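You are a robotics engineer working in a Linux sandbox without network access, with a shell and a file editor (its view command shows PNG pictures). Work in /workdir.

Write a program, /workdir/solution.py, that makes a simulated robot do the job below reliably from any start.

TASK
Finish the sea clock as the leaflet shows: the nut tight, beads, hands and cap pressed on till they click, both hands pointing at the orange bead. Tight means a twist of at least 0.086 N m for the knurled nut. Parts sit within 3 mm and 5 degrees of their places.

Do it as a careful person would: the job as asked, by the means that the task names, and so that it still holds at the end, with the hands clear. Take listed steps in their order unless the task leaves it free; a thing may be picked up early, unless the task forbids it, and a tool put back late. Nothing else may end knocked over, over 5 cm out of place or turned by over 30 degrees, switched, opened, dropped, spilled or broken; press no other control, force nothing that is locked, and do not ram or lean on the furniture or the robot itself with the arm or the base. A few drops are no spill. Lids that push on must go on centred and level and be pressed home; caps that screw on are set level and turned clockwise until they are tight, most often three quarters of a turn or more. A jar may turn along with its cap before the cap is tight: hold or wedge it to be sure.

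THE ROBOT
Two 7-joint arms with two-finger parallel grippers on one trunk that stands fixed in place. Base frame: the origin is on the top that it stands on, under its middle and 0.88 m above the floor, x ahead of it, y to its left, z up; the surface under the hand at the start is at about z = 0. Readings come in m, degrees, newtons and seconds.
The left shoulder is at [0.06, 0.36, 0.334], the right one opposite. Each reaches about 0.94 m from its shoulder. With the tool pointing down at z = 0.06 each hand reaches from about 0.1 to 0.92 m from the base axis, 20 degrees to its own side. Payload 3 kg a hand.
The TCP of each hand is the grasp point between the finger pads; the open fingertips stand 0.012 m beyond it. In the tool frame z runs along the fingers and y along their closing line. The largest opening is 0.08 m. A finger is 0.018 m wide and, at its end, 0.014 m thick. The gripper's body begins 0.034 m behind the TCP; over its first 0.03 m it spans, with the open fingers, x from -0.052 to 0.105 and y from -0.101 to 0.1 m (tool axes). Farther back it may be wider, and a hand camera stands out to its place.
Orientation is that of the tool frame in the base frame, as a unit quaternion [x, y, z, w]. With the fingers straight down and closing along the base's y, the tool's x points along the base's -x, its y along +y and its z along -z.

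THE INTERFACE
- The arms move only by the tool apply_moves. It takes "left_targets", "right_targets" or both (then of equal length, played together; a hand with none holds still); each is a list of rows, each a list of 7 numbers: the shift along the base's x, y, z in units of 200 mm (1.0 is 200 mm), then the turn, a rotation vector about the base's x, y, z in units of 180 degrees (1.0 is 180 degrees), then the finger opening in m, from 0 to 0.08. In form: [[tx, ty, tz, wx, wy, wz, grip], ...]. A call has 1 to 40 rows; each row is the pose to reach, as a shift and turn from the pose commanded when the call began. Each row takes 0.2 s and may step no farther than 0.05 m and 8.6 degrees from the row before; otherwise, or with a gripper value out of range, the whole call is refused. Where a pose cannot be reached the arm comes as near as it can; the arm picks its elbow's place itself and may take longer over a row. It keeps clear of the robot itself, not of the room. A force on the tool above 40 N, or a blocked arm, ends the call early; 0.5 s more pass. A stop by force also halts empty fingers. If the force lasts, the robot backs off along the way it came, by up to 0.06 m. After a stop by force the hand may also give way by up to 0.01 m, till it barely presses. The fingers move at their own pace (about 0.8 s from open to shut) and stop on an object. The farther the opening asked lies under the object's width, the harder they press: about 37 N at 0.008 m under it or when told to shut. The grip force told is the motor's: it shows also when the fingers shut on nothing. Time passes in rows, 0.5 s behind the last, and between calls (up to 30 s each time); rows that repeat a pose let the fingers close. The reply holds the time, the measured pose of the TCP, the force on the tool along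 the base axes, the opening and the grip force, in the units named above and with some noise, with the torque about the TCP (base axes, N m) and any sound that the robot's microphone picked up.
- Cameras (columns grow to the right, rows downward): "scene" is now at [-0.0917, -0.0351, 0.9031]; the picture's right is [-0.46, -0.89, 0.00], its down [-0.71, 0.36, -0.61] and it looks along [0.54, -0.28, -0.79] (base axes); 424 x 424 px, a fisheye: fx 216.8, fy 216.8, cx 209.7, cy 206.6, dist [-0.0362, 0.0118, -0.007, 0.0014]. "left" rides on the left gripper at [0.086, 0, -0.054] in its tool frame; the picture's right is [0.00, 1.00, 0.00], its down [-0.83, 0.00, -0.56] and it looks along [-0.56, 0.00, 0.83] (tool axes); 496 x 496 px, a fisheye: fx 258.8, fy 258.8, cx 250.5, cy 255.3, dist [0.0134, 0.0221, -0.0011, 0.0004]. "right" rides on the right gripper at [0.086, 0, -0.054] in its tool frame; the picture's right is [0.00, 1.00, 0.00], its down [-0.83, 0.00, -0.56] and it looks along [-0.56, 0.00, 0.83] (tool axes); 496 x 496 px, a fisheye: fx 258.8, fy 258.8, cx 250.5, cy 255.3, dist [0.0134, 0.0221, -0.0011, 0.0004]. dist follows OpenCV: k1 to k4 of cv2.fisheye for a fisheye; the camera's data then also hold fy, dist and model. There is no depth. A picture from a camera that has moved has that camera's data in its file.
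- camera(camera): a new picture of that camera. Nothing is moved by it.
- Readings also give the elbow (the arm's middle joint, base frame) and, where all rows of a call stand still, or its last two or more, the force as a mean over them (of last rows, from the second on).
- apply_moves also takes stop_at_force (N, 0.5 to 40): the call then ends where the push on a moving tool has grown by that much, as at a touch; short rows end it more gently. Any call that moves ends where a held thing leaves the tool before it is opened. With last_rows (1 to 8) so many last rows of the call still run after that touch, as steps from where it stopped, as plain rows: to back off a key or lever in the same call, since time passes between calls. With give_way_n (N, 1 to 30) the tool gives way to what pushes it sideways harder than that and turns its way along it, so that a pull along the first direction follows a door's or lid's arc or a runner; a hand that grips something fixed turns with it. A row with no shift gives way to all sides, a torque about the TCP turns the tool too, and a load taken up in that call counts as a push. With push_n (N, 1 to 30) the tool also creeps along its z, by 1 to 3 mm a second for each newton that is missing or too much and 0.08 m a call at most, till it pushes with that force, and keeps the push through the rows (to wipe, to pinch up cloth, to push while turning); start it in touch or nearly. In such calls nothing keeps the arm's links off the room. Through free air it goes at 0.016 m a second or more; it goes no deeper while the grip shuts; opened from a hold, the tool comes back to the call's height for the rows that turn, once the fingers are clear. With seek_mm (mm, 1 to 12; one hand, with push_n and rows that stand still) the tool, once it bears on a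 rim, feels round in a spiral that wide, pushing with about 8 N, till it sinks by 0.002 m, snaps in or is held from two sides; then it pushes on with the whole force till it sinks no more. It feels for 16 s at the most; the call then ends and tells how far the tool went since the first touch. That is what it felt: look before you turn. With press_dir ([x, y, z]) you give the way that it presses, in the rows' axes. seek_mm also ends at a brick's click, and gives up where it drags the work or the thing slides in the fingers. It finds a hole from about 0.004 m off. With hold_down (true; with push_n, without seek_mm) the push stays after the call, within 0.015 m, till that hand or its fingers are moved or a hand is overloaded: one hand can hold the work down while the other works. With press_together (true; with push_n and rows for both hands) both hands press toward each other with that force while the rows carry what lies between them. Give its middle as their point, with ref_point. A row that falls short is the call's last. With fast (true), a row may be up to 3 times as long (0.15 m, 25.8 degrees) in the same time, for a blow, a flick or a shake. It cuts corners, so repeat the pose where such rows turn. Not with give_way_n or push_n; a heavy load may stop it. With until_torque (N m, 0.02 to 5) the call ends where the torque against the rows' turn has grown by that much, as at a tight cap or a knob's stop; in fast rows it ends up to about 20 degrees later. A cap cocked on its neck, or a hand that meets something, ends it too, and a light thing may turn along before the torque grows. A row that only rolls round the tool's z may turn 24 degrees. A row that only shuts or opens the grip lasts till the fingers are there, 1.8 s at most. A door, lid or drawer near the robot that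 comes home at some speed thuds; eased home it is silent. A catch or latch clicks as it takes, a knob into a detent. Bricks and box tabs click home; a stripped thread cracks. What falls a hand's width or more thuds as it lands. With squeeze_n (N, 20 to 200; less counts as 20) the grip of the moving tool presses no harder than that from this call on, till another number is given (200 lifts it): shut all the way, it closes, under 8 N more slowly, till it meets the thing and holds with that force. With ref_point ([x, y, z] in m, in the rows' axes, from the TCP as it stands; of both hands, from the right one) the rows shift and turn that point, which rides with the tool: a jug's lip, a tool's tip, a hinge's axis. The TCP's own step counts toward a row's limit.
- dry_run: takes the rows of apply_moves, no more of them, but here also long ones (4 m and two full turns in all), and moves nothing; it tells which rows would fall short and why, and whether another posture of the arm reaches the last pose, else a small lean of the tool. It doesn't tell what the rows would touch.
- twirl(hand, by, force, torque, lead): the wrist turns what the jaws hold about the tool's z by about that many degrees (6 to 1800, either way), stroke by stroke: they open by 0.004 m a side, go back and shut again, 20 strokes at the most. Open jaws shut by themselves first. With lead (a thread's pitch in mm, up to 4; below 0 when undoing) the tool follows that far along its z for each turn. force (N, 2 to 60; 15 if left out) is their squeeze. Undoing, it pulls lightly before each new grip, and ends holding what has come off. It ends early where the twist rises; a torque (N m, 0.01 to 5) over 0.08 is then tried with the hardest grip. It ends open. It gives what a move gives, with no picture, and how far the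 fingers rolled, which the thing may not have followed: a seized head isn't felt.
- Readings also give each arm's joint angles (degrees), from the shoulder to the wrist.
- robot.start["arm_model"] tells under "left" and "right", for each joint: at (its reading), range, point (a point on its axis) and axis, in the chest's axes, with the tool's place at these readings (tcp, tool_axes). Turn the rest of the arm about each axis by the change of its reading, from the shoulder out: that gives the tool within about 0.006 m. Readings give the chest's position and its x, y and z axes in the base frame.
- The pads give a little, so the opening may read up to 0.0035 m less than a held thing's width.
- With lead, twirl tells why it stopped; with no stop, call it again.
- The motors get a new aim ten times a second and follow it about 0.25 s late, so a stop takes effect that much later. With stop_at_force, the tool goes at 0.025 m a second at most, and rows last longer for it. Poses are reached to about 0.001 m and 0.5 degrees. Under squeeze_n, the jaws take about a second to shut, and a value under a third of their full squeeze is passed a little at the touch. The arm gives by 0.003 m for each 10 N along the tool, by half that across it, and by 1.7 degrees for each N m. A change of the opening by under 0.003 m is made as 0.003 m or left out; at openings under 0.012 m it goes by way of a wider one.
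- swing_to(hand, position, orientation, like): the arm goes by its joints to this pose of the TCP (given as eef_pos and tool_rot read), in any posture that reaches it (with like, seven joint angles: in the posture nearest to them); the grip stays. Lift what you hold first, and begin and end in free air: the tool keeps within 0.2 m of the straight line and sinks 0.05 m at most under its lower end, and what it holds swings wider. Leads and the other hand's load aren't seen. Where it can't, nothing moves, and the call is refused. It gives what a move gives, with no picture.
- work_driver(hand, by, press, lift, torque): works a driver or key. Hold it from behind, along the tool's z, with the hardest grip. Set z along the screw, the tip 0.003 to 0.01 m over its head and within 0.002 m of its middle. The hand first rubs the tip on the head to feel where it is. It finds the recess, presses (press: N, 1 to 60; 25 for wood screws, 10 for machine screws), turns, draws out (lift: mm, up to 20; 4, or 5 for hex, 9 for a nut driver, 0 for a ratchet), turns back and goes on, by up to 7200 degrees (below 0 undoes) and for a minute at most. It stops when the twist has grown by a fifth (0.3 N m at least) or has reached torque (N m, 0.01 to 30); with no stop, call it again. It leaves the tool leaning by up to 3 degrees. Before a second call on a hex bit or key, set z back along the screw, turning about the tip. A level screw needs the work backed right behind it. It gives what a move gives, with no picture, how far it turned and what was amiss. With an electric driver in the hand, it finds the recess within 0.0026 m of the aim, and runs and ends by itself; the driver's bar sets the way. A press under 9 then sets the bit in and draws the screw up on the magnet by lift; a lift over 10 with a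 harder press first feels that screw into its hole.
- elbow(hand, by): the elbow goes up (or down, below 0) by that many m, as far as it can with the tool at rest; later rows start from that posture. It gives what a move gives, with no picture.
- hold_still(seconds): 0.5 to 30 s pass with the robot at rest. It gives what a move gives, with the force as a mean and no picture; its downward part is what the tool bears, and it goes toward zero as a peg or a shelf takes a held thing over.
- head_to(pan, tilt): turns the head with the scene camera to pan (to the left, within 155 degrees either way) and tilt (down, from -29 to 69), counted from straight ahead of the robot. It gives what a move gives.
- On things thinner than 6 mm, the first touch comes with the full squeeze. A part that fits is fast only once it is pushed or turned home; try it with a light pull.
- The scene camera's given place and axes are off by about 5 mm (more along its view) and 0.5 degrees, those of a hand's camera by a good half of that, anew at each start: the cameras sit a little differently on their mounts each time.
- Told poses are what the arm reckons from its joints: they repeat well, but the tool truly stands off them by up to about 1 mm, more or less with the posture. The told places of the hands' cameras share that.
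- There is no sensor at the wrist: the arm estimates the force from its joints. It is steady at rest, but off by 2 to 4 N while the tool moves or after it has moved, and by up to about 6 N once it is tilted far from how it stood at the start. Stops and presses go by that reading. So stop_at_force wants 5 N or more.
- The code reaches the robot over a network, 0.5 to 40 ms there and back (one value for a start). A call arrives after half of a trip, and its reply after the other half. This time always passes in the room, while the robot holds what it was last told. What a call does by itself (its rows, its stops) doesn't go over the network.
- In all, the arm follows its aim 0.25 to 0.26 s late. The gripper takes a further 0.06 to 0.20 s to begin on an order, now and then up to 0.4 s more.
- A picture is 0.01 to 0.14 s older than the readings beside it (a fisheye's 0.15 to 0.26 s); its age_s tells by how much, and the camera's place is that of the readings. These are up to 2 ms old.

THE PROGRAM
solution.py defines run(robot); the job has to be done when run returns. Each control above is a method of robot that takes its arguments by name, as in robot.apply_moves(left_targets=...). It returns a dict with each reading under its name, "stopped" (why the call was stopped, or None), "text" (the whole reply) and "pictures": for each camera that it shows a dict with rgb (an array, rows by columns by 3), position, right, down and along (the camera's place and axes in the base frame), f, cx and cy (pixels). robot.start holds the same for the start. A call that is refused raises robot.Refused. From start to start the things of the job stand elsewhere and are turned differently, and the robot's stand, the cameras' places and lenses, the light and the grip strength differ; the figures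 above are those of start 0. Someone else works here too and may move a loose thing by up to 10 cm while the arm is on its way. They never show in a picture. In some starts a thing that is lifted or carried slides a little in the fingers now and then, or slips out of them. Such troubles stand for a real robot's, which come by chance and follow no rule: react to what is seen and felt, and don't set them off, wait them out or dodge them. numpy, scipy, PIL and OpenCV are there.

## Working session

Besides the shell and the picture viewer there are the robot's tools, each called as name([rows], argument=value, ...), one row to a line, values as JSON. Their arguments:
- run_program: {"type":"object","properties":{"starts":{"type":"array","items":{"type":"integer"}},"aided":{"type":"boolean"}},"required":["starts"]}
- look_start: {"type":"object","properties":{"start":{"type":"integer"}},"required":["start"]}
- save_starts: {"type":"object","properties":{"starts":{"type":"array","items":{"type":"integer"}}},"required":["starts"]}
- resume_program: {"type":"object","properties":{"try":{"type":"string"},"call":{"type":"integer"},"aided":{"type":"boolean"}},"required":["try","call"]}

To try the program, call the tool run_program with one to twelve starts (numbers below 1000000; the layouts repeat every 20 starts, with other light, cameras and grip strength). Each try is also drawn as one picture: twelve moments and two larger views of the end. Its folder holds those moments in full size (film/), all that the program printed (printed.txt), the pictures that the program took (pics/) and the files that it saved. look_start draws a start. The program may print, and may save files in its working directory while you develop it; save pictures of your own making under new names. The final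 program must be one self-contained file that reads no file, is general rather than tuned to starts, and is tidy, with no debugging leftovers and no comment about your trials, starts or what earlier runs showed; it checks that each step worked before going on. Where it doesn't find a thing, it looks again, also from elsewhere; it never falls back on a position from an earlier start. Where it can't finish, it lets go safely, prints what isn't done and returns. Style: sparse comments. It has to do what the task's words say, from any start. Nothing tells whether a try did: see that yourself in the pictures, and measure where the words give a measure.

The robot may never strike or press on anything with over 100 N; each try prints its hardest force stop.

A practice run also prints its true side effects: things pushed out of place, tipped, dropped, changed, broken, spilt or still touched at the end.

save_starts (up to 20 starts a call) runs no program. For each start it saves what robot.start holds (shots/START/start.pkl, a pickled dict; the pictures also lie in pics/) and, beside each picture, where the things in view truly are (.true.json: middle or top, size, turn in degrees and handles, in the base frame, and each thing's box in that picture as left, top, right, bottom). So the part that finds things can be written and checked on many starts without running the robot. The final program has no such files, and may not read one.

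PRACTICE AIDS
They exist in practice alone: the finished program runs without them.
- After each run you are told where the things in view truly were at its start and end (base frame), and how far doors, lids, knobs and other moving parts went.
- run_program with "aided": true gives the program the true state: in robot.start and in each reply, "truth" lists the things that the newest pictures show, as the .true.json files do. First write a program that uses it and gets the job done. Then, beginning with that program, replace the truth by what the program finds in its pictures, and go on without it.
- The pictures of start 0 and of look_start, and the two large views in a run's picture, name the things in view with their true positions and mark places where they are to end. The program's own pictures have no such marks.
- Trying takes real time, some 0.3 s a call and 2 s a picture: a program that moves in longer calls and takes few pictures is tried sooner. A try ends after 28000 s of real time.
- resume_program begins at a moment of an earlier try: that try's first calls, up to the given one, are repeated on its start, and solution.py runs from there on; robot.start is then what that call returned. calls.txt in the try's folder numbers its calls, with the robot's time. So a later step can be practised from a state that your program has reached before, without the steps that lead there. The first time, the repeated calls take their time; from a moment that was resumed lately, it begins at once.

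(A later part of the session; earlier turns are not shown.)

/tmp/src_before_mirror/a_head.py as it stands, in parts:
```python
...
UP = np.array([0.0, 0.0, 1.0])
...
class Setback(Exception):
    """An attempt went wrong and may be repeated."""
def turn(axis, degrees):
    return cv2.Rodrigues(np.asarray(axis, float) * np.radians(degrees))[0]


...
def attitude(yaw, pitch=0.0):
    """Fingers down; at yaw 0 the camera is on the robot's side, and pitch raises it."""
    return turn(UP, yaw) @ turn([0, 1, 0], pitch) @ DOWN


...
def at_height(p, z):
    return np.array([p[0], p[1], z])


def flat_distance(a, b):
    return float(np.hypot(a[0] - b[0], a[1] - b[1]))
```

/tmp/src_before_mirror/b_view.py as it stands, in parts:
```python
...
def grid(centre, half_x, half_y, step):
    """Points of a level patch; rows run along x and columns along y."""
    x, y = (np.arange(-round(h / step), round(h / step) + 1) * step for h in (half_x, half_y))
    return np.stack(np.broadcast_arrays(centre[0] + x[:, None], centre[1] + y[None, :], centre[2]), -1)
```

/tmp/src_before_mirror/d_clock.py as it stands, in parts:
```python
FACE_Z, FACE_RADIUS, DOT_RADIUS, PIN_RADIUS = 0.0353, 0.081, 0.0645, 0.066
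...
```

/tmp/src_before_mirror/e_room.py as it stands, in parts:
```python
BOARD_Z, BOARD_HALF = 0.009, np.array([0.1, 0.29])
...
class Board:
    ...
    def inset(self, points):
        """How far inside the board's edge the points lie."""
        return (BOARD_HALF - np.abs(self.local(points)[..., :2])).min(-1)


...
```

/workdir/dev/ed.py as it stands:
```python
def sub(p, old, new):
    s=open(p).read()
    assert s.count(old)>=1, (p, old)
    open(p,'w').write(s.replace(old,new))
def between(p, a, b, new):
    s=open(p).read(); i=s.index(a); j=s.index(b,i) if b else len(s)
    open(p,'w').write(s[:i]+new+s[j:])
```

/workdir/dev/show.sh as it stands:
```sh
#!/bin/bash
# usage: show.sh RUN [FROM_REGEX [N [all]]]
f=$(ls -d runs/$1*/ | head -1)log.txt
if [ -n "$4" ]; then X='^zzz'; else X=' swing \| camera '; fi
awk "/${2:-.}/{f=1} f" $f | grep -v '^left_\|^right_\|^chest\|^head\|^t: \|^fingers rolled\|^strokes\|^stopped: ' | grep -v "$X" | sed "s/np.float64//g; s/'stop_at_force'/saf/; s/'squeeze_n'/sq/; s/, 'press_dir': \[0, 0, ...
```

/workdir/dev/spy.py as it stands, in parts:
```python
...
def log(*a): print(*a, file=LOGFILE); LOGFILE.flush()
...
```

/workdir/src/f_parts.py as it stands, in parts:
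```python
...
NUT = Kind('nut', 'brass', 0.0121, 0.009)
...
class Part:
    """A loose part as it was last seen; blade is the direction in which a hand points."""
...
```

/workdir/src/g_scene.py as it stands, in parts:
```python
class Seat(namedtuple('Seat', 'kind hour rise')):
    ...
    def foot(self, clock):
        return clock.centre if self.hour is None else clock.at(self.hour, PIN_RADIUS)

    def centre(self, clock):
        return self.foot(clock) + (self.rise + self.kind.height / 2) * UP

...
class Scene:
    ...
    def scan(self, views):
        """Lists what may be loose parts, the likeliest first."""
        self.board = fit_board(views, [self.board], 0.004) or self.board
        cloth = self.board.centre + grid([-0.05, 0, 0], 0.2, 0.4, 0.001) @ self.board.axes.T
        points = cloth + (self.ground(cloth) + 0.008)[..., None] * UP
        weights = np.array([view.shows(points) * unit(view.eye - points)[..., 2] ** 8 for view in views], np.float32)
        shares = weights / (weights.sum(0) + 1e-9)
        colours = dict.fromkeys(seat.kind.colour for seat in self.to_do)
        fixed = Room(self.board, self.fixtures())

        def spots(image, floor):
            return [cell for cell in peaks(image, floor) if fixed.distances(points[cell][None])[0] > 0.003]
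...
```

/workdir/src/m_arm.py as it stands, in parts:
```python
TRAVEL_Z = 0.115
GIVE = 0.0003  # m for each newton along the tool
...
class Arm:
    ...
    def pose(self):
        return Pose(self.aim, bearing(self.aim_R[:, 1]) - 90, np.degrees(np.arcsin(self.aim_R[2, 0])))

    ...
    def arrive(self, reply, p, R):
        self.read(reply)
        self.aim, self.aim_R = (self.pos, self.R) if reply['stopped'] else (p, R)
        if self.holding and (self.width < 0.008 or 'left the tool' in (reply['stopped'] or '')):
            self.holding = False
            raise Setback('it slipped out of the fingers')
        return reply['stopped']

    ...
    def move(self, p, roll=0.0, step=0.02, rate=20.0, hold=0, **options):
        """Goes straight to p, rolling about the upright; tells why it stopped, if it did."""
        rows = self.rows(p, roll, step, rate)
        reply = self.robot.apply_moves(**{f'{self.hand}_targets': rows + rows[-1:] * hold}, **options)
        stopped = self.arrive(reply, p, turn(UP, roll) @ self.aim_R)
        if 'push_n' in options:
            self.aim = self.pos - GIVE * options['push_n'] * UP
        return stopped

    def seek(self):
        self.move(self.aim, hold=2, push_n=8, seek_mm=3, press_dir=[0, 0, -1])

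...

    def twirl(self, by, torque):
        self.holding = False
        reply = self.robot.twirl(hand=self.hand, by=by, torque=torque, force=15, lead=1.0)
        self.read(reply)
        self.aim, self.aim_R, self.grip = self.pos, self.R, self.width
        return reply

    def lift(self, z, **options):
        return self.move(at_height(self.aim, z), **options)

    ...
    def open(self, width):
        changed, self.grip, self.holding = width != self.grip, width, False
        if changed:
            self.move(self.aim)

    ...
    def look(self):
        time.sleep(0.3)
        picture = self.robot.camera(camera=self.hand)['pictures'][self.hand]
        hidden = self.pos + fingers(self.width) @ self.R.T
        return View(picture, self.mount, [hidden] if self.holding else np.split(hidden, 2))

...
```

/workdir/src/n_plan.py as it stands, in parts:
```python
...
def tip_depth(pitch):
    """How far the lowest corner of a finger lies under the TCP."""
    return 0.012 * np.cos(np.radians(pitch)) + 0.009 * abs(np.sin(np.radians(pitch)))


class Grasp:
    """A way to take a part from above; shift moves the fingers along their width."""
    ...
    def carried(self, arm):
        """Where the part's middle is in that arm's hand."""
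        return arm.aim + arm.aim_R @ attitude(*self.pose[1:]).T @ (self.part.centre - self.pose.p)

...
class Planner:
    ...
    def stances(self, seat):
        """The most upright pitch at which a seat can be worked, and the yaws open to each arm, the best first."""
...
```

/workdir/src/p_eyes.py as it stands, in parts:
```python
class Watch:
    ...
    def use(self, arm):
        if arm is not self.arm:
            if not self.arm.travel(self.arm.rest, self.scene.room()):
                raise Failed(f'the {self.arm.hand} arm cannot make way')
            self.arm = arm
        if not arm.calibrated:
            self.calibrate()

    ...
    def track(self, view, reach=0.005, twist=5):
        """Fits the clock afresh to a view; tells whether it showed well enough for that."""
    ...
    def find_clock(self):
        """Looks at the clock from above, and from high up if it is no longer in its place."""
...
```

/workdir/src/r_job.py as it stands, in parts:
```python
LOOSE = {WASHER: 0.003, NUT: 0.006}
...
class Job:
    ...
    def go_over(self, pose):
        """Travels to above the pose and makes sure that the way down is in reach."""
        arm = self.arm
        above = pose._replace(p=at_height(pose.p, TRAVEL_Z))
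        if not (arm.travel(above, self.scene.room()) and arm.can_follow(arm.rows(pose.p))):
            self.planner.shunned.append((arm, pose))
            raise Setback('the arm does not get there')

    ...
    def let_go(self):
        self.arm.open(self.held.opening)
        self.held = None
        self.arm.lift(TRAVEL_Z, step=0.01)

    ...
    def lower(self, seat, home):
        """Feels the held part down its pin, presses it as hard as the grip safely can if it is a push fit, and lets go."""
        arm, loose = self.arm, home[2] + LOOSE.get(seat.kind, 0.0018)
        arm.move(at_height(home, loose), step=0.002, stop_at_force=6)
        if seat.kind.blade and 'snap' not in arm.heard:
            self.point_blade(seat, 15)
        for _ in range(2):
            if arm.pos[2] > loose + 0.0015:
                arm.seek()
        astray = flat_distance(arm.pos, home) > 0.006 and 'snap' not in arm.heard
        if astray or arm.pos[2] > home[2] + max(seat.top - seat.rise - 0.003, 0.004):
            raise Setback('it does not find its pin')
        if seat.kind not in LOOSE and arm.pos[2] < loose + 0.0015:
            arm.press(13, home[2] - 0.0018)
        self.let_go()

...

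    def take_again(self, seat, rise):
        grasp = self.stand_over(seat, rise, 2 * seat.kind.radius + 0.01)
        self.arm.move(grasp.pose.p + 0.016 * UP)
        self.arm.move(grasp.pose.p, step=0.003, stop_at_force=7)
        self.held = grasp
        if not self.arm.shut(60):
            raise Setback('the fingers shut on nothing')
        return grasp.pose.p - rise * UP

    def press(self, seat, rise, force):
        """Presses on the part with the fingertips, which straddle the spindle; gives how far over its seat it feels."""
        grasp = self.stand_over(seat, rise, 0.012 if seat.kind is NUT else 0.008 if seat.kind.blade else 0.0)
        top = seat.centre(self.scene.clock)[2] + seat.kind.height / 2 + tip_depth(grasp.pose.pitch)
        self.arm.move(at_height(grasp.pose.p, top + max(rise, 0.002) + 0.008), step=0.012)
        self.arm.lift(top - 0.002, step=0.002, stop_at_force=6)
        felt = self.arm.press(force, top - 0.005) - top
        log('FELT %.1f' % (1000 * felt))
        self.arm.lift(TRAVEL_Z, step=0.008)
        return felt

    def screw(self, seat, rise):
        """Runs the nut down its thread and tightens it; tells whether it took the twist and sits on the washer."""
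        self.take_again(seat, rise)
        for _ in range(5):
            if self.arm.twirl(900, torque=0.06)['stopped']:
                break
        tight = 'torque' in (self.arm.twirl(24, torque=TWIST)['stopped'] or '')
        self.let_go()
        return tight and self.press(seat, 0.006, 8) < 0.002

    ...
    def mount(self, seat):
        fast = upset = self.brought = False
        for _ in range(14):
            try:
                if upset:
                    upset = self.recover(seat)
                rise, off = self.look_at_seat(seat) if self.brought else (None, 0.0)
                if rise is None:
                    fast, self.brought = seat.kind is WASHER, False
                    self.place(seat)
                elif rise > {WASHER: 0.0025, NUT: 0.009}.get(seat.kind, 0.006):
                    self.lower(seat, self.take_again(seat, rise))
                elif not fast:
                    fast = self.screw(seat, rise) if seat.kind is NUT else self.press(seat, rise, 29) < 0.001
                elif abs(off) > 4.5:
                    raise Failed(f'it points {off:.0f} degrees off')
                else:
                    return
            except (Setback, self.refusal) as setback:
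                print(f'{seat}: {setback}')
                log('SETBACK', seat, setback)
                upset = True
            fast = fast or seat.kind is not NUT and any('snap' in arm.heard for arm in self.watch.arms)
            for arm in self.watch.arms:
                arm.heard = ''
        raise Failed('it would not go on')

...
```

```bash
cd /workdir && cat > /tmp/t13.py <<'EOF'
import glob,re
for d in sorted(glob.glob('/workdir/runs/039_*')+glob.glob('/workdir/runs/040_start40')+glob.glob('/workdir/runs/042_*')):
    out=[]; prev=None; seat=''
    for l in open(d+'/log.txt'):
        if l.startswith('====='): seat=l[10:13]
        m=re.search(r't(\d+)/\d+ \[([-\d.]+), ([-\d.]+), ([-\d.]+)\]',l)
        if m:
            p=[float(x) for x in m.groups()]
            if 'seek_mm' in l:
                f=re.search(r'first touch: \[(.*?)\]',l); f=[round(float(x)*1000,1) for x in f[1].split(',')] if f else None
                out.append('%s(%.0f,%.0f|%s|%ds)'%(seat,((p[1]-prev[1])**2+(p[2]-prev[2])**2)**.5,p[3]-prev[3],f and f[2],p[0]-prev[0]))
            prev=p
    print(d[-11:],' '.join(out))
EOF
python /tmp/t13.py
```

```text
039_start20 was(4,-11|0.1|18s) nut(6,-2|-2.5|9s)
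039_start21 whi(1,-5|-4.5|3s) sho(2,-9|-8.9|4s) lon(1,-12|0.1|7s) cap(0,-4|-0.8|2s)
039_start22 was(0,-11|-11.4|3s) ora(6,-5|-4.5|17s) whi(1,-5|-4.7|3s) whi(0,-4|-4.3|3s) whi(2,-5|-1.0|6s) sho(2,-8|0.3|7s) lon(1,-14|-14.2|5s)
039_start24 nut(1,0|-0.1|4s) nut(0,-0|-0.1|6s) ora(6,-4|-3.5|17s) whi(0,-5|-0.7|2s) sho(0,-9|-0.8|2s) cap(2,-4|-3.4|7s)
039_start25 nut(0,-0|0.0|5s) nut(9,-0|-0.3|12s) whi(2,-6|-5.9|4s) whi(3,-4|-3.9|8s) lon(1,-14|-14.3|4s)
039_start26 ora(6,-5|-5.0|13s) whi(1,-5|-5.1|2s) whi(1,-5|-5.0|3s) sho(1,-9|-9.0|4s) lon(1,-14|-13.7|4s)
039_start27 ora(0,-4|-0.8|1s) whi(0,-5|-0.7|2s) sho(1,-9|-8.7|4s) lon(1,-14|-14.4|4s) cap(0,-3|-3.3|4s)
039_start29 ora(0,-5|-1.0|2s) whi(1,-5|-4.7|3s) sho(1,-7|0.5|7s) lon(1,-14|-13.9|3s)
039_start30 
039_start33 was(2,-12|-0.7|18s) ora(1,-5|-5.1|7s) whi(4,-5|-1.3|6s) whi(2,-5|-1.5|5s) whi(0,-4|-4.4|2s) sho(0,-9|-9.2|3s) lon(0,-13|-0.8|3s) cap(3,-5|-2.2|7s)
039_start36 ora(4,-4|-3.3|7s) whi(1,-3|-3.1|6s) whi(3,-4|0.0|18s) cap(1,-3|-0.7|2s)
039_start38 was(1,-11|-10.7|3s) ora(1,-6|-5.5|3s) whi(1,-4|-4.4|3s) whi(0,-4|-4.4|3s) whi(2,-5|-5.2|4s) lon(1,-14|-13.8|4s) cap(1,-5|-4.8|3s)
040_start40 was(3,-10|0.0|17s) nut(9,-2|-0.2|11s) whi(9,-3|-3.4|12s) whi(0,-4|-0.8|2s) sho(4,-7|0.3|8s) lon(1,-13|-12.8|4s)
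042_start43 was(6,-8|0.3|13s) was(8,-12|0.0|9s) was(0,-11|-11.3|3s) nut(7,-4|-3.9|17s) ora(1,-5|-4.8|3s) whi(1,-5|-4.7|3s) whi(1,-5|-4.8|3s) sho(0,-9|-9.2|2s) lon(1,-14|-13.9|4s) cap(4,-3|0.2|5s)
042_start48 ora(1,-5|-4.6|2s) whi(5,-4|-3.6|17s) sho(1,-9|-9.2|4s) lon(1,-13|-13.0|4s) cap(1,-4|-3.1|5s)
042_start51 
042_start52 ora(6,-6|-5.7|10s) whi(3,-4|-1.2|5s) lon(0,-13|-12.6|3s) cap(1,-4|-3.2|7s)
042_start54 was(0,-9|-8.9|2s) nut(1,-2|0.0|9s) ora(1,-5|-4.5|3s) whi(6,-5|-0.9|8s) whi(3,-6|-6.0|5s) whi(1,-5|-4.4|3s) cap(4,-4|-2.8|11s)
042_start55 ora(4,-4|-3.5|10s) whi(1,-5|-5.1|4s) sho(2,-7|0.2|6s) cap(0,-4|-3.5|3s)
042_start56 was(0,-9|-8.6|3s) ora(2,-6|-6.2|3s) whi(1,-5|-4.7|3s) whi(1,-5|-4.6|2s) whi(1,-5|-4.7|2s) sho(0,-9|-0.9|2s) lon(0,-14|-0.8|3s)
042_start57 ora(1,-4|-4.4|2s) lon(0,-12|0.2|6s)
042_start59 lon(1,-14|-14.2|4s) cap(0,-4|-3.4|5s)
042_start70 whi(4,-4|-3.5|17s) whi(2,-5|-4.9|3s) sho(1,-8|-8.3|3s) lon(5,-12|0.2|9s) cap(4,-3|-3.2|8s)
```

```bash
cd /workdir && python - <<'EOF'
import sys; sys.path.insert(0,'dev')
from ed import *
between('src/m_arm.py',"    def seek(self):","    def twirl(",'''    def push(self, **options):
        self.move(self.aim, hold=2, push_n=8, press_dir=[0, 0, -1], **options)
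        self.aim = self.pos - 8 * GIVE * UP

    def press(self, force, lowest):
        """Presses down step by step until it clicks or bears the force; gives the height there, or None at lowest."""
        for _ in range(26):
            firm = 'snap' in self.heard or self.force[2] > force
            if firm or self.pos[2] < lowest:
                break
            self.move(self.aim - 0.001 * UP)
        reached = self.pos[2]
        self.lift(reached + 0.0005 + max(self.force[2], 0) / 15000)
        return reached if firm else None

''')
sub('src/m_arm.py',"""        stopped = self.arrive(reply, p, turn(UP, roll) @ self.aim_R)
        if 'push_n' in options:
            self.aim = self.pos - GIVE * options['push_n'] * UP
        return stopped
""","""        return self.arrive(reply, p, turn(UP, roll) @ self.aim_R)
""")
between('src/r_job.py',"        for _ in range(2):\n            if arm.pos[2] > loose + 0.0015:","    def take_again(",'''        stuck = loose + (0.004 if seat.kind is NUT else 0.0015)
        for options in ({}, {'seek_mm': 3}, {'seek_mm': 3}):
            if arm.pos[2] > stuck:
                arm.push(**options)
        if 'snap' not in arm.heard:
            if flat_distance(arm.pos, home) > 0.004:
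                self.watch.track(arm.look(), 0.012, 12)
            astray = flat_distance(self.held.carried(arm), seat.foot(self.scene.clock)) > 0.006
            if astray or arm.pos[2] > max(stuck, home[2] + max(seat.top - seat.rise - 0.003, 0.004)):
                raise Setback('it does not find its pin')
        if seat.kind not in LOOSE and arm.pos[2] < stuck:
            arm.press(13, home[2] - 0.0018)
        self.let_go()

    def stand_over(self, seat, rise, opening):
        """Goes above a part on its seat, with the clock fitted afresh; gives the grasp that would take it."""
        pitch, yaws = self.planner.stances(seat)
        arm, scene = next(iter(yaws)), self.scene

        def grasp():
            return Grasp(Part(seat.kind, 1, seat.centre(scene.clock) + rise * UP), yaws[arm][0], pitch, floor=FACE_Z)

        self.watch.use(arm)
        arm.open(opening)
        if flat_distance(arm.aim, grasp().pose.p) > 0.002 or np.abs(arm.aim_R - attitude(yaws[arm][0], pitch)).max() > 0.02:
            self.go_over(grasp().pose)
            if not self.watch.track(arm.look()):
                self.watch.find_clock()
                self.go_over(grasp().pose)
        arm.move(at_height(grasp().pose.p, TRAVEL_Z))
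        return grasp()

''')
between('src/r_job.py',"    def press(self, seat, rise, force):","    def screw(",'''    def press(self, seat, rise, force, slack):
        """Presses on the part with the fingertips, which straddle the spindle; tells whether it feels home."""
        arm_opening = 0.012 if seat.kind is NUT else 0.008 if seat.kind.blade else 0.0
        grasp = self.stand_over(seat, rise, arm_opening)
        top = seat.centre(self.scene.clock)[2] + seat.kind.height / 2 + tip_depth(grasp.pose.pitch)
        # Where the clock overhangs the board, its rim first sinks to the cloth.
        sinks = BOARD_Z * (self.scene.board.inset(grasp.pose.p) < 0)
        self.arm.move(at_height(grasp.pose.p, top + max(rise, 0.002) + 0.008), step=0.012)
        self.arm.lift(top - 0.002, step=0.002, stop_at_force=6)
        felt = self.arm.press(force, top - 0.005 - sinks)
        log('FELT', felt and round(1000 * (felt - top), 1))
        self.arm.lift(top + 0.003, step=0.001)
        self.arm.lift(TRAVEL_Z, step=0.008)
        return felt is not None and felt < top + slack

''')
sub('src/r_job.py',"""        arm_opening = 0.012 if seat.kind is NUT else 0.008 if seat.kind.blade else 0.0
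        grasp = self.stand_over(seat, rise, arm_opening)
""","""        grasp = self.stand_over(seat, rise, 0.012 if seat.kind is NUT else 0.008 if seat.kind.blade else 0.0)
""")
sub('src/r_job.py',"self.press(seat, 0.006, 8) < 0.002","self.press(seat, 0.006, 8, 0.002)")
sub('src/r_job.py',"self.press(seat, rise, 29) < 0.001","self.press(seat, rise, 29, 0.001)")
sub('src/g_scene.py',"grid([-0.05, 0, 0], 0.2, 0.4, 0.001)","grid([-0.025, 0, 0], 0.225, 0.4, 0.001)")
EOF
grep -n 'seek()' src/*.py; ./build.sh
```

```text
(no output)
```

run_program(starts=[59,79,46,44], aided=true)

```text
start 59: the program ran to its end; ended at 705 s after 421 calls; force stops 0; side effects: none; picture: runs/043_start59/film.png
truly, at the start (base frame, m): clock face middle [0.181, 0.001, 0.041], turned -12.0 degrees; washer middle [0.324, 0.137, 0.019], turned -90.0 degrees; knurled nut middle [0.242, 0.132, 0.014], turned -177.0 degrees; short hand middle [0.254, -0.121, 0.014], turned -90.0 degrees; long hand middle [0.298, -0.182, 0.014], turned -90.0 degrees; spindle cap middle [0.232, -0.2, 0.015], turned -96.0 degrees; orange hour bead middle [0.325, 0.257, 0.015], turned -90.0 degrees; white hour bead middle [0.327, 0.219, 0.015], turned -36.0 degrees; white hour bead middle [0.19, 0.232, 0.015], turned 147.0 degrees; resin stirrer head middle [0.396, 0.45, 0.299], slid to 0.0 (shut 0.0, open 0.11); sea clock leaflet middle [0.533, -0.056, 0.133], turned -89.0 degrees; resin stirrer paddle middle [0.348, 0.45, 0.184], turned to 0.0 degrees (shut 0.0, open 360.0); paint shaker plug middle [0.673, 0.15, 0.24], turned -90.0 degrees; resin stirrer plug middle [0.673, 0.35, 0.24], turned -90.0 degrees; paint shaker rubber cup middle [0.453, 0.23, 0.082], slid to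 -0.0 (shut 0.0, open 0.004); paint shaker cord middle [0.627, 0.167, 0.062]
truly, at the end (base frame, m): clock face middle [0.181, -0.001, 0.041], turned -11.0 degrees; washer middle [0.181, -0.002, 0.036], turned -115.0 degrees; knurled nut middle [0.181, -0.001, 0.042], turned 173.0 degrees; short hand middle [0.185, 0.017, 0.052], turned -10.0 degrees; long hand middle [0.187, 0.029, 0.062], turned -11.0 degrees; spindle cap middle [0.181, -0.001, 0.073], turned -65.0 degrees; orange hour bead middle [0.194, 0.063, 0.041], turned -115.0 degrees; white hour bead middle [0.246, -0.014, 0.041], turned 9.0 degrees; white hour bead middle [0.116, 0.011, 0.041], turned -53.0 degrees; white hour bead middle [0.169, -0.066, 0.041], turned -92.0 degrees; ink bottle middle [0.565, -0.397, 0.578], turned -108.0 degrees; ink bottle middle [0.568, -0.35, 0.578], turned -110.0 degrees; ink bottle middle [0.569, -0.303, 0.578], turned -58.0 degrees; ink bottle middle [0.567, -0.445, 0.578], turned -112.0 degrees; ink bottle middle [0.567, -0.252, 0.578], turned -100.0 degrees; ink bottle middle [0.567, -0.493, 0.578], turned -91.0 degrees
truly, parts that move: resin stirrer head slides from 0 (shut) to 110 (open) mm: 0 at the start, 0 to 0 on the way, 0 at the end; resin stirrer paddle turns from 0 (shut) to 360 (open) degrees: 0 at the start, 0 to 0 on the way, 0 at the end; paint shaker rubber cup slides from 0 (shut) to 4 (open) mm: -0 at the start, -0 to -0 on the way, -0 at the end; resin stirrer power switch turns from 0 (shut) to 40 (open) degrees: -0 at the start, -0 to -0 on the way, -0 at the end; resin bench first stack first drawer slides from 0 (shut) to 380 (open) mm: 0 at the start, 0 to 0 on the way, 0 at the end; ultraviolet lamp tray slides from 0 (shut) to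 130 (open) mm: 0 at the start, 0 to 0 on the way, 0 at the end; ultraviolet lamp start button slides from 0 (shut) to 3 (open) mm: -0 at the start, -0 to -0 on the way, -0 at the end
long hand: it is no longer there
The clock is finished.

start 79: the program ran to its end; ended at 696 s after 385 calls; force stops 0; side effects: none; picture: runs/043_start79/film.png
truly, at the start (base frame, m): clock face middle [0.181, 0.001, 0.041], turned -12.0 degrees; washer middle [0.324, 0.137, 0.019], turned -90.0 degrees; knurled nut middle [0.242, 0.132, 0.014], turned -177.0 degrees; short hand middle [0.254, -0.121, 0.014], turned -90.0 degrees; long hand middle [0.298, -0.182, 0.014], turned -90.0 degrees; spindle cap middle [0.232, -0.2, 0.015], turned -96.0 degrees; orange hour bead middle [0.325, 0.257, 0.015], turned -90.0 degrees; white hour bead middle [0.327, 0.219, 0.015], turned -36.0 degrees; white hour bead middle [0.203, 0.285, 0.015], turned 8.0 degrees; white hour bead middle [0.19, 0.232, 0.015], turned 147.0 degrees; resin stirrer head middle [0.396, 0.45, 0.299], slid to 0.0 (shut 0.0, open 0.11); sea clock leaflet middle [0.533, -0.056, 0.133], turned -89.0 degrees; resin stirrer paddle middle [0.348, 0.45, 0.184], turned to 0.0 degrees (shut 0.0, open 360.0); resin stirrer plug middle [0.673, 0.35, 0.24], turned -90.0 degrees; paint shaker plug middle [0.673, 0.15, 0.24], turned -90.0 degrees; paint shaker rubber cup middle [0.453, 0.23, 0.082], slid to -0.0 (shut 0.0, open 0.004)
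truly, at the end (base frame, m): clock face middle [0.183, -0.006, 0.041], turned -18.0 degrees; knurled nut middle [0.183, -0.006, 0.042], turned 164.0 degrees; short hand middle [0.19, 0.012, 0.052], turned -24.0 degrees; long hand middle [0.298, -0.182, 0.014], turned -90.0 degrees; spindle cap middle [0.233, -0.2, 0.015], turned -96.0 degrees; orange hour bead middle [0.203, 0.057, 0.041], turned -175.0 degrees; white hour bead middle [0.12, 0.015, 0.041], turned 179.0 degrees; white hour bead middle [0.245, -0.026, 0.041], turned 154.0 degrees; white hour bead middle [0.162, -0.068, 0.041], turned -65.0 degrees; ink bottle middle [0.568, -0.35, 0.578], turned -110.0 degrees; ink bottle middle [0.565, -0.397, 0.578], turned -108.0 degrees; ink bottle middle [0.569, -0.303, 0.578], turned -58.0 degrees; ink bottle middle [0.567, -0.445, 0.578], turned -112.0 degrees; ink bottle middle [0.567, -0.252, 0.578], turned -100.0 degrees; ink bottle middle [0.567, -0.493, 0.578], turned -91.0 degrees; resin stirrer head middle [0.396, 0.45, 0.299], slid to 0.0 (shut 0.0, open 0.11)
truly, parts that move: resin stirrer head slides from 0 (shut) to 110 (open) mm: 0 at the start, 0 to 0 on the way, 0 at the end; resin stirrer paddle turns from 0 (shut) to 360 (open) degrees: 0 at the start, 0 to 0 on the way, 0 at the end; paint shaker rubber cup slides from 0 (shut) to 4 (open) mm: -0 at the start, -0 to -0 on the way, -0 at the end; resin stirrer power switch turns from 0 (shut) to 40 (open) degrees: -0 at the start, -0 to -0 on the way, -0 at the end; resin bench first stack first drawer slides from 0 (shut) to 380 (open) mm: 0 at the start, 0 to 0 on the way, 0 at the end; ultraviolet lamp tray slides from 0 (shut) to 130 (open) mm: 0 at the start, 0 to 0 on the way, 0 at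 the end; ultraviolet lamp start button slides from 0 (shut) to 3 (open) mm: -0 at the start, -0 to -0 on the way, -0 at the end
short hand: its blade does not show
short hand: it slipped out of the fingers
Stopped: it points -8 degrees off
Not done: short hand, long hand, cap

start 46: the program ran to its end; ended at 865 s after 496 calls; force stops 0; side effects: none; picture: runs/043_start46/film.png
truly, at the start (base frame, m): clock face middle [0.217, -0.003, 0.041], turned -72.0 degrees; washer middle [0.353, 0.125, 0.019], turned -90.0 degrees; knurled nut middle [0.277, 0.143, 0.014], turned 123.0 degrees; short hand middle [0.323, -0.145, 0.014], turned -47.0 degrees; long hand middle [0.328, -0.195, 0.014], turned -90.0 degrees; spindle cap middle [0.173, -0.284, 0.006], turned -87.0 degrees; orange hour bead middle [0.353, 0.245, 0.015], turned -90.0 degrees; white hour bead middle [0.373, 0.167, 0.015], turned -109.0 degrees; white hour bead middle [0.227, 0.263, 0.015], turned -77.0 degrees; white hour bead middle [0.228, 0.167, 0.015], turned -33.0 degrees; resin stirrer head middle [0.396, 0.45, 0.299], slid to 0.0 (shut 0.0, open 0.11); resin stirrer plug middle [0.673, 0.35, 0.24], turned -90.0 degrees; resin stirrer paddle middle [0.348, 0.45, 0.184], turned to 0.0 degrees (shut 0.0, open 360.0); sea clock leaflet middle [0.514, -0.067, 0.133], turned -89.0 degrees; paint shaker rubber cup middle [0.453, 0.23, 0.082], slid to -0.0 (shut 0.0, open 0.004); paint shaker plug middle [0.673, 0.15, 0.24], turned -90.0 degrees
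truly, at the end (base frame, m): clock face middle [0.216, -0.003, 0.041], turned -73.0 degrees; knurled nut middle [0.216, -0.003, 0.042], turned 141.0 degrees; short hand middle [0.235, 0.003, 0.052], turned -74.0 degrees; long hand middle [0.246, 0.006, 0.062], turned -74.0 degrees; spindle cap middle [0.216, -0.003, 0.073], turned -178.0 degrees; orange hour bead middle [0.28, 0.016, 0.041], turned -174.0 degrees; white hour bead middle [0.197, 0.06, 0.041], turned 48.0 degrees; white hour bead middle [0.153, -0.022, 0.041], turned -91.0 degrees; white hour bead middle [0.235, -0.066, 0.041], turned -33.0 degrees; ink bottle middle [0.565, -0.397, 0.578], turned -108.0 degrees; ink bottle middle [0.568, -0.35, 0.578], turned -110.0 degrees; ink bottle middle [0.569, -0.303, 0.578], turned -58.0 degrees; ink bottle middle [0.567, -0.445, 0.578], turned -112.0 degrees; ink bottle middle [0.567, -0.252, 0.578], turned -100.0 degrees; resin stirrer head middle [0.396, 0.45, 0.299], slid to 0.0 (shut 0.0, open 0.11); resin stirrer paddle middle [0.348, 0.45, 0.184], turned to 0.0 degrees (shut 0.0, open 360.0)
truly, parts that move: resin stirrer head slides from 0 (shut) to 110 (open) mm: 0 at the start, 0 to 0 on the way, 0 at the end; resin stirrer paddle turns from 0 (shut) to 360 (open) degrees: 0 at the start, 0 to 0 on the way, 0 at the end; paint shaker rubber cup slides from 0 (shut) to 4 (open) mm: -0 at the start, -0 to -0 on the way, -0 at the end; resin bench first stack first drawer slides from 0 (shut) to 380 (open) mm: 0 at the start, 0 to 0 on the way, 0 at the end; ultraviolet lamp tray slides from 0 (shut) to 130 (open) mm: 0 at the start, 0 to 0 on the way, 0 at the end; resin stirrer power switch turns from 0 (shut) to 40 (open) degrees: -0 at the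 start, -0 to -0 on the way, -0 at the end; ultraviolet lamp start button slides from 0 (shut) to 3 (open) mm: -0 at the start, -0 to -0 on the way, -0 at the end
white bead at 9 o'clock: it is no longer there
The clock is finished.

start 44: the program ran to its end; ended at 1085 s after 652 calls; force stops 0; side effects: none; picture: runs/043_start44/film.png
truly, at the start (base frame, m): clock face middle [0.23, -0.007, 0.041], turned -21.0 degrees; washer middle [0.353, 0.125, 0.019], turned -90.0 degrees; knurled nut middle [0.276, 0.14, 0.014], turned -19.0 degrees; short hand middle [0.178, -0.172, 0.014], turned 49.0 degrees; long hand middle [0.228, -0.22, 0.014], turned 87.0 degrees; orange hour bead middle [0.308, 0.289, 0.006], turned 107.0 degrees; white hour bead middle [0.333, 0.18, 0.015], turned 168.0 degrees; white hour bead middle [0.195, 0.275, 0.015], turned -167.0 degrees; white hour bead middle [0.202, 0.194, 0.015], turned 98.0 degrees; resin stirrer head middle [0.396, 0.45, 0.299], slid to 0.0 (shut 0.0, open 0.11); resin stirrer plug middle [0.673, 0.35, 0.24], turned -90.0 degrees; sea clock leaflet middle [0.53, -0.081, 0.133], turned -90.0 degrees; resin stirrer paddle middle [0.348, 0.45, 0.184], turned to 0.0 degrees (shut 0.0, open 360.0); paint shaker plug middle [0.673, 0.15, 0.24], turned -90.0 degrees; paint shaker rubber cup middle [0.453, 0.23, 0.082], slid to -0.0 (shut 0.0, open 0.004); resin stirrer cord middle [0.622, 0.366, 0.061]
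truly, at the end (base frame, m): clock face middle [0.232, -0.008, 0.041], turned -17.0 degrees; knurled nut middle [0.232, -0.008, 0.042], turned -14.0 degrees; short hand middle [0.238, 0.01, 0.052], turned -18.0 degrees; long hand middle [0.241, 0.022, 0.062], turned -17.0 degrees; spindle cap middle [0.232, -0.008, 0.073], turned 155.0 degrees; orange hour bead middle [0.252, 0.055, 0.041], turned 61.0 degrees; white hour bead middle [0.296, -0.028, 0.041], turned 100.0 degrees; white hour bead middle [0.169, 0.011, 0.041], turned -62.0 degrees; white hour bead middle [0.213, -0.071, 0.041], turned -11.0 degrees; ink bottle middle [0.565, -0.397, 0.578], turned -108.0 degrees; ink bottle middle [0.568, -0.35, 0.578], turned -110.0 degrees; ink bottle middle [0.569, -0.304, 0.578], turned -58.0 degrees; ink bottle middle [0.567, -0.445, 0.578], turned -112.0 degrees; ink bottle middle [0.567, -0.252, 0.578], turned -100.0 degrees; ink bottle middle [0.566, -0.493, 0.578], turned -91.0 degrees; resin stirrer head middle [0.396, 0.45, 0.299], slid to 0.0 (shut 0.0, open 0.11)
truly, parts that move: resin stirrer head slides from 0 (shut) to 110 (open) mm: 0 at the start, 0 to 0 on the way, 0 at the end; resin stirrer paddle turns from 0 (shut) to 360 (open) degrees: 0 at the start, 0 to 0 on the way, 0 at the end; paint shaker rubber cup slides from 0 (shut) to 4 (open) mm: -0 at the start, -0 to -0 on the way, -0 at the end; resin bench first stack first drawer slides from 0 (shut) to 380 (open) mm: 0 at the start, 0 to 0 on the way, 0 at the end; resin stirrer power switch turns from 0 (shut) to 40 (open) degrees: -0 at the start, -0 to -0 on the way, -0 at the end; ultraviolet lamp tray slides from 0 (shut) to 130 (open) mm: 0 at the start, 0 to 0 on the way, 0 at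 the end; ultraviolet lamp start button slides from 0 (shut) to 3 (open) mm: -0 at the start, -0 to -0 on the way, -0 at the end
white bead at 6 o'clock: it is no longer there
The clock is finished.
```

```bash
cd /workdir; dev/show.sh 043_start79 '= short hand' 100 | cut -c1-215; for r in runs/043_*; do echo $r $(grep -c 'heard.*snap' $r/log.txt) $(grep FELT $r/log.txt | tr '\n' ' '); done
```

```text
========= short hand
CALIB [182.42  -6.19  35.3 ] 72.15 [-3.83 -0.67  0.98] [0.04 0.17 0.19] 0.09 7 53 0.29
INSPECT short hand [ 236. -122.   13.] 0.81 -> short hand 0.71 [234.5,-121.3,13.5] T0 pt 0.5
PICK left short hand 0.71 [234.5,-121.3,13.5] T0 pt 0.5 [ 234.5 -121.3   24.5] (-157.0,0) END [182.4  -6.2  62.8] ((-85.35324143933396),0)
#315 l t614/833 [213.8,-38.7,114.8] y-255.2 p-0.1 F [0.5,0.6,1.9] Tz 0.01 w 22.8  
#318 l t618/836 [234.2,-121.1,60.5] y-157.2 p-0.1 F [1.4,-0.1,2.0] Tz 0.16 w 22.8  
NEAR 0.55 [0.2 0.7 0. ] [0.5 1.  0. ]
#320 l t620/838 [234.4,-122.1,41.6] y-157.2 p-0.1 F [1.2,0.7,1.0] Tz 0.12 w 22.8  
#321 l t621/839 [234.6,-121.5,24.1] y-157.2 p-0.1 F [1.1,0.3,1.0] Tz 0.09 w 22.8 {saf: 7} 
#322 l t622/840 [234.6,-121.5,24.2] y-157.2 p-0.1 F [1.0,0.3,1.0] Tz 0.1 w 14.0 {sq: 60} 
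#323 l t625/843 [234.8,-121.7,115.4] y-157.2 p-0.1 F [2.1,-0.6,-0.6] Tz -0.2 w 14.0  
TRACK [182.22  -6.26  35.3 ] 72.09 [0.1 0.2 0.1 0.1 0.4 0.1 0. ]
TRACK [182.2   -6.21  35.3 ] 72.08 [0.  0.2 0.1 0.2 0.3 0.2 0.1]
POINT 1.01 -1.5
#328 l t629/850 [182.3,-6.3,114.8] y-84.0 p0.2 F [1.6,0.2,-0.7] Tz -0.06 w 14.0  
#329 l t629/851 [182.3,-6.3,114.8] y-84.0 p0.2 F [1.6,0.1,-0.7] Tz -0.07 w 14.0  
#330 l t630/852 [182.3,-6.1,91.9] y-84.0 p0.2 F [0.7,0.4,2.0] Tz -0.07 w 14.0  
#331 l t634/857 [182.4,-6.5,64.2] y-84.0 p0.2 F [1.1,-0.4,1.8] Tz 0.09 w 14.0 {saf: 6} 
TRACK [182.71  -6.14  35.3 ] 72.11 [0.4 0.6 0.5 0.2 0.5 0.4]
POINT 0.35 2.5
SETBACK short hand its blade does not show
#333 l t637/865 [182.5,-6.1,115.4] y-84.0 p0.2 F [2.5,1.5,-0.3] Tz -0.12 w 14.0  
#336 l t641/870 [295.9,-108.0,41.1] y0.0 p0.1 F [1.9,-0.2,1.3] Tz 0.01 w 14.0  
#337 l t643/872 [296.0,-108.0,25.3] y-0.1 p0.1 F [0.6,0.6,0.8] Tz -0.12 w 14.0 {saf: 6} 
#338 l t644/873 [295.6,-107.3,24.9] y-0.0 p0.1 F [1.4,0.6,1.5] Tz -0.07 w 23.0  
#339 l t647/875 [295.1,-107.4,115.4] y0.0 p0.1 F [1.4,-0.5,0.4] Tz -0.36 w 23.0  
#340 l t648/875 [295.1,-107.4,115.3] y0.0 p0.1 F [1.3,-0.4,0.6] Tz -0.36 w 30.1  
#341 l t648/876 [295.2,-107.4,115.3] y0.0 p0.1 F [1.4,-0.4,0.7] Tz -0.35 w 30.1  
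#342 l t650/877 [295.1,-107.4,115.2] y0.0 p0.1 F [1.4,-0.4,0.5] Tz -0.36 w 79.8  
TRACK [182.32  -6.    35.3 ] 72.03 [0.2 0.2 0.1 0.2 0.3 0.2 0.1]
SEAT short hand 0.02 9.5
TRACK [182.93  -6.67  35.3 ] 72.08 [0.1 0.1 0.2 0.3]
SEAT short hand 0.04 8.4
TRACK [183.06  -6.16  35.3 ] 72.09 [0.1 0.1 0.2 0. ]
SEAT short hand 0.09 8.8
INSPECT short hand [ 295. -108.   14.] 2.00 -> short hand 0.75 [294.4,-107.9,13.5] T0 pt 156.0
PICK left short hand 0.75 [294.4,-107.9,13.5] T0 pt 156.0 [ 294.4 -107.9   24.5] (-1.5,0) END [183.1  -6.2  62.8] ((-85.40961497843615),0)
#351 l t660/889 [338.4,-182.4,114.5] y-60.0 p-0.1 F [1.5,-0.5,1.5] Tz -0.16 w 22.8  
#354 l t664/891 [294.4,-108.5,60.6] y-1.8 p-0.2 F [1.6,-0.6,0.8] Tz 0.03 w 22.8  
NEAR 0.42 [-1.   0.3  0. ] [0. 0. 0.]
#356 l t665/893 [294.5,-107.9,41.2] y-1.5 p-0.1 F [1.6,-0.9,0.1] Tz -0.09 w 22.8  
#357 l t666/894 [294.0,-107.8,24.4] y-1.3 p-0.1 F [2.1,-0.1,2.1] Tz 0.19 w 22.8 {saf: 7} 
#358 l t667/896 [294.0,-107.9,24.5] y-1.3 p-0.1 F [2.1,-0.3,2.7] Tz 0.19 w 13.8 {sq: 60} 
#359 l t670/900 [294.1,-108.0,115.2] y-1.3 p-0.1 F [1.3,0.4,0.1] Tz -0.15 w 13.8  
TRACK [182.29  -6.12  35.3 ] 72.07 [0.  0.2 0.1 0.2 0.2 0.2 0.1]
TRACK [182.19  -6.15  35.3 ] 72.06 [0.1 0.2 0.1 0.2 0.3 0.1 0.1]
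POINT 1.03 2.5
#364 l t674/907 [182.5,-6.1,115.3] y-87.9 p0.2 F [2.3,-1.4,2.4] Tz -0.04 w 13.8  
#365 l t675/908 [182.5,-6.1,115.3] y-87.9 p0.2 F [2.3,-1.3,2.3] Tz -0.04 w 13.8  
#366 l t676/909 [182.3,-6.1,91.9] y-87.9 p0.2 F [1.4,0.5,0.5] Tz -0.04 w 0.0  ['stopped in row 2 (left hand): the held thing left the tool; the commanded pose is now the measured one']
SETBACK short hand it slipped out of the fingers
#367 l t677/910 [182.3,-6.1,91.8] y-87.9 p0.2 F [1.1,0.4,0.6] Tz -0.04 w 29.9  
#368 l t678/911 [182.4,-6.2,115.3] y-87.9 p0.2 F [1.4,-1.4,0.3] Tz -0.32 w 29.9  
TRACK [182.47  -6.05  35.3 ] 72.07 [0.1 0.2 0.1 0.2 0.2 0.3 0.2 0.1]
SEAT short hand 0.75 1.6
BLADE 1.00 -5.1
#370 l t680/914 [182.4,-6.2,115.1] y-87.9 p0.2 F [1.4,-1.2,0.3] Tz -0.31 w 8.0  
TRACK [182.02  -6.14  35.3 ] 72.01 [0.1 0.1 0.1 0.2 0.1 0.4 0.2 0.2]
#374 l t683/918 [182.3,-5.9,114.9] y-15.2 p-0.2 F [2.0,0.0,2.6] Tz -0.04 w 8.0  
#375 l t684/919 [182.1,-5.9,78.1] y-15.2 p-0.2 F [2.7,-0.2,1.6] Tz -0.07 w 8.0  
#376 l t686/921 [182.5,-5.9,69.8] y-15.1 p-0.2 F [0.6,-0.6,1.0] Tz -0.11 w 8.0 {saf: 6} ['heard: snap','stopped in row 7 (left hand): the force on the tool changed by as much as was asked; the commanded pose no
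#377 l t687/921 [182.3,-6.0,70.8] y-15.1 p-0.2 F [0.7,-0.4,0.7] Tz -0.15 w 8.0  
FELT 1.5
#378 l t688/922 [182.5,-5.8,72.0] y-15.2 p-0.2 F [1.3,0.0,1.5] Tz -0.15 w 8.0  
#379 l t690/923 [181.7,-5.8,115.3] y-15.1 p-0.2 F [2.3,-0.4,1.3] Tz -0.07 w 8.0  
TRACK [182.13  -6.08  35.3 ] 72.08 [0.2 0.2 0.3 0.3 0.2 0.3 0.3 0.1]
SEAT short hand 0.70 1.0
BLADE 0.87 -7.6
#381 l t691/925 [181.8,-5.9,115.1] y-15.1 p-0.2 F [2.3,-0.4,1.2] Tz -0.07 w 29.9  
#382 l t692/925 [181.8,-5.9,115.1] y-15.1 p-0.2 F [2.1,-0.3,1.0] Tz -0.07 w 29.9  
END 35.144848381 928.5473465919495
runs/043_start44 7 FELT -0.1 FELT -0.5 FELT 0.6 FELT -0.3
runs/043_start46 7 FELT 0.1 FELT -0.4
runs/043_start59 7 FELT 0.2
runs/043_start79 5 FELT 0.1 FELT 1.5
```

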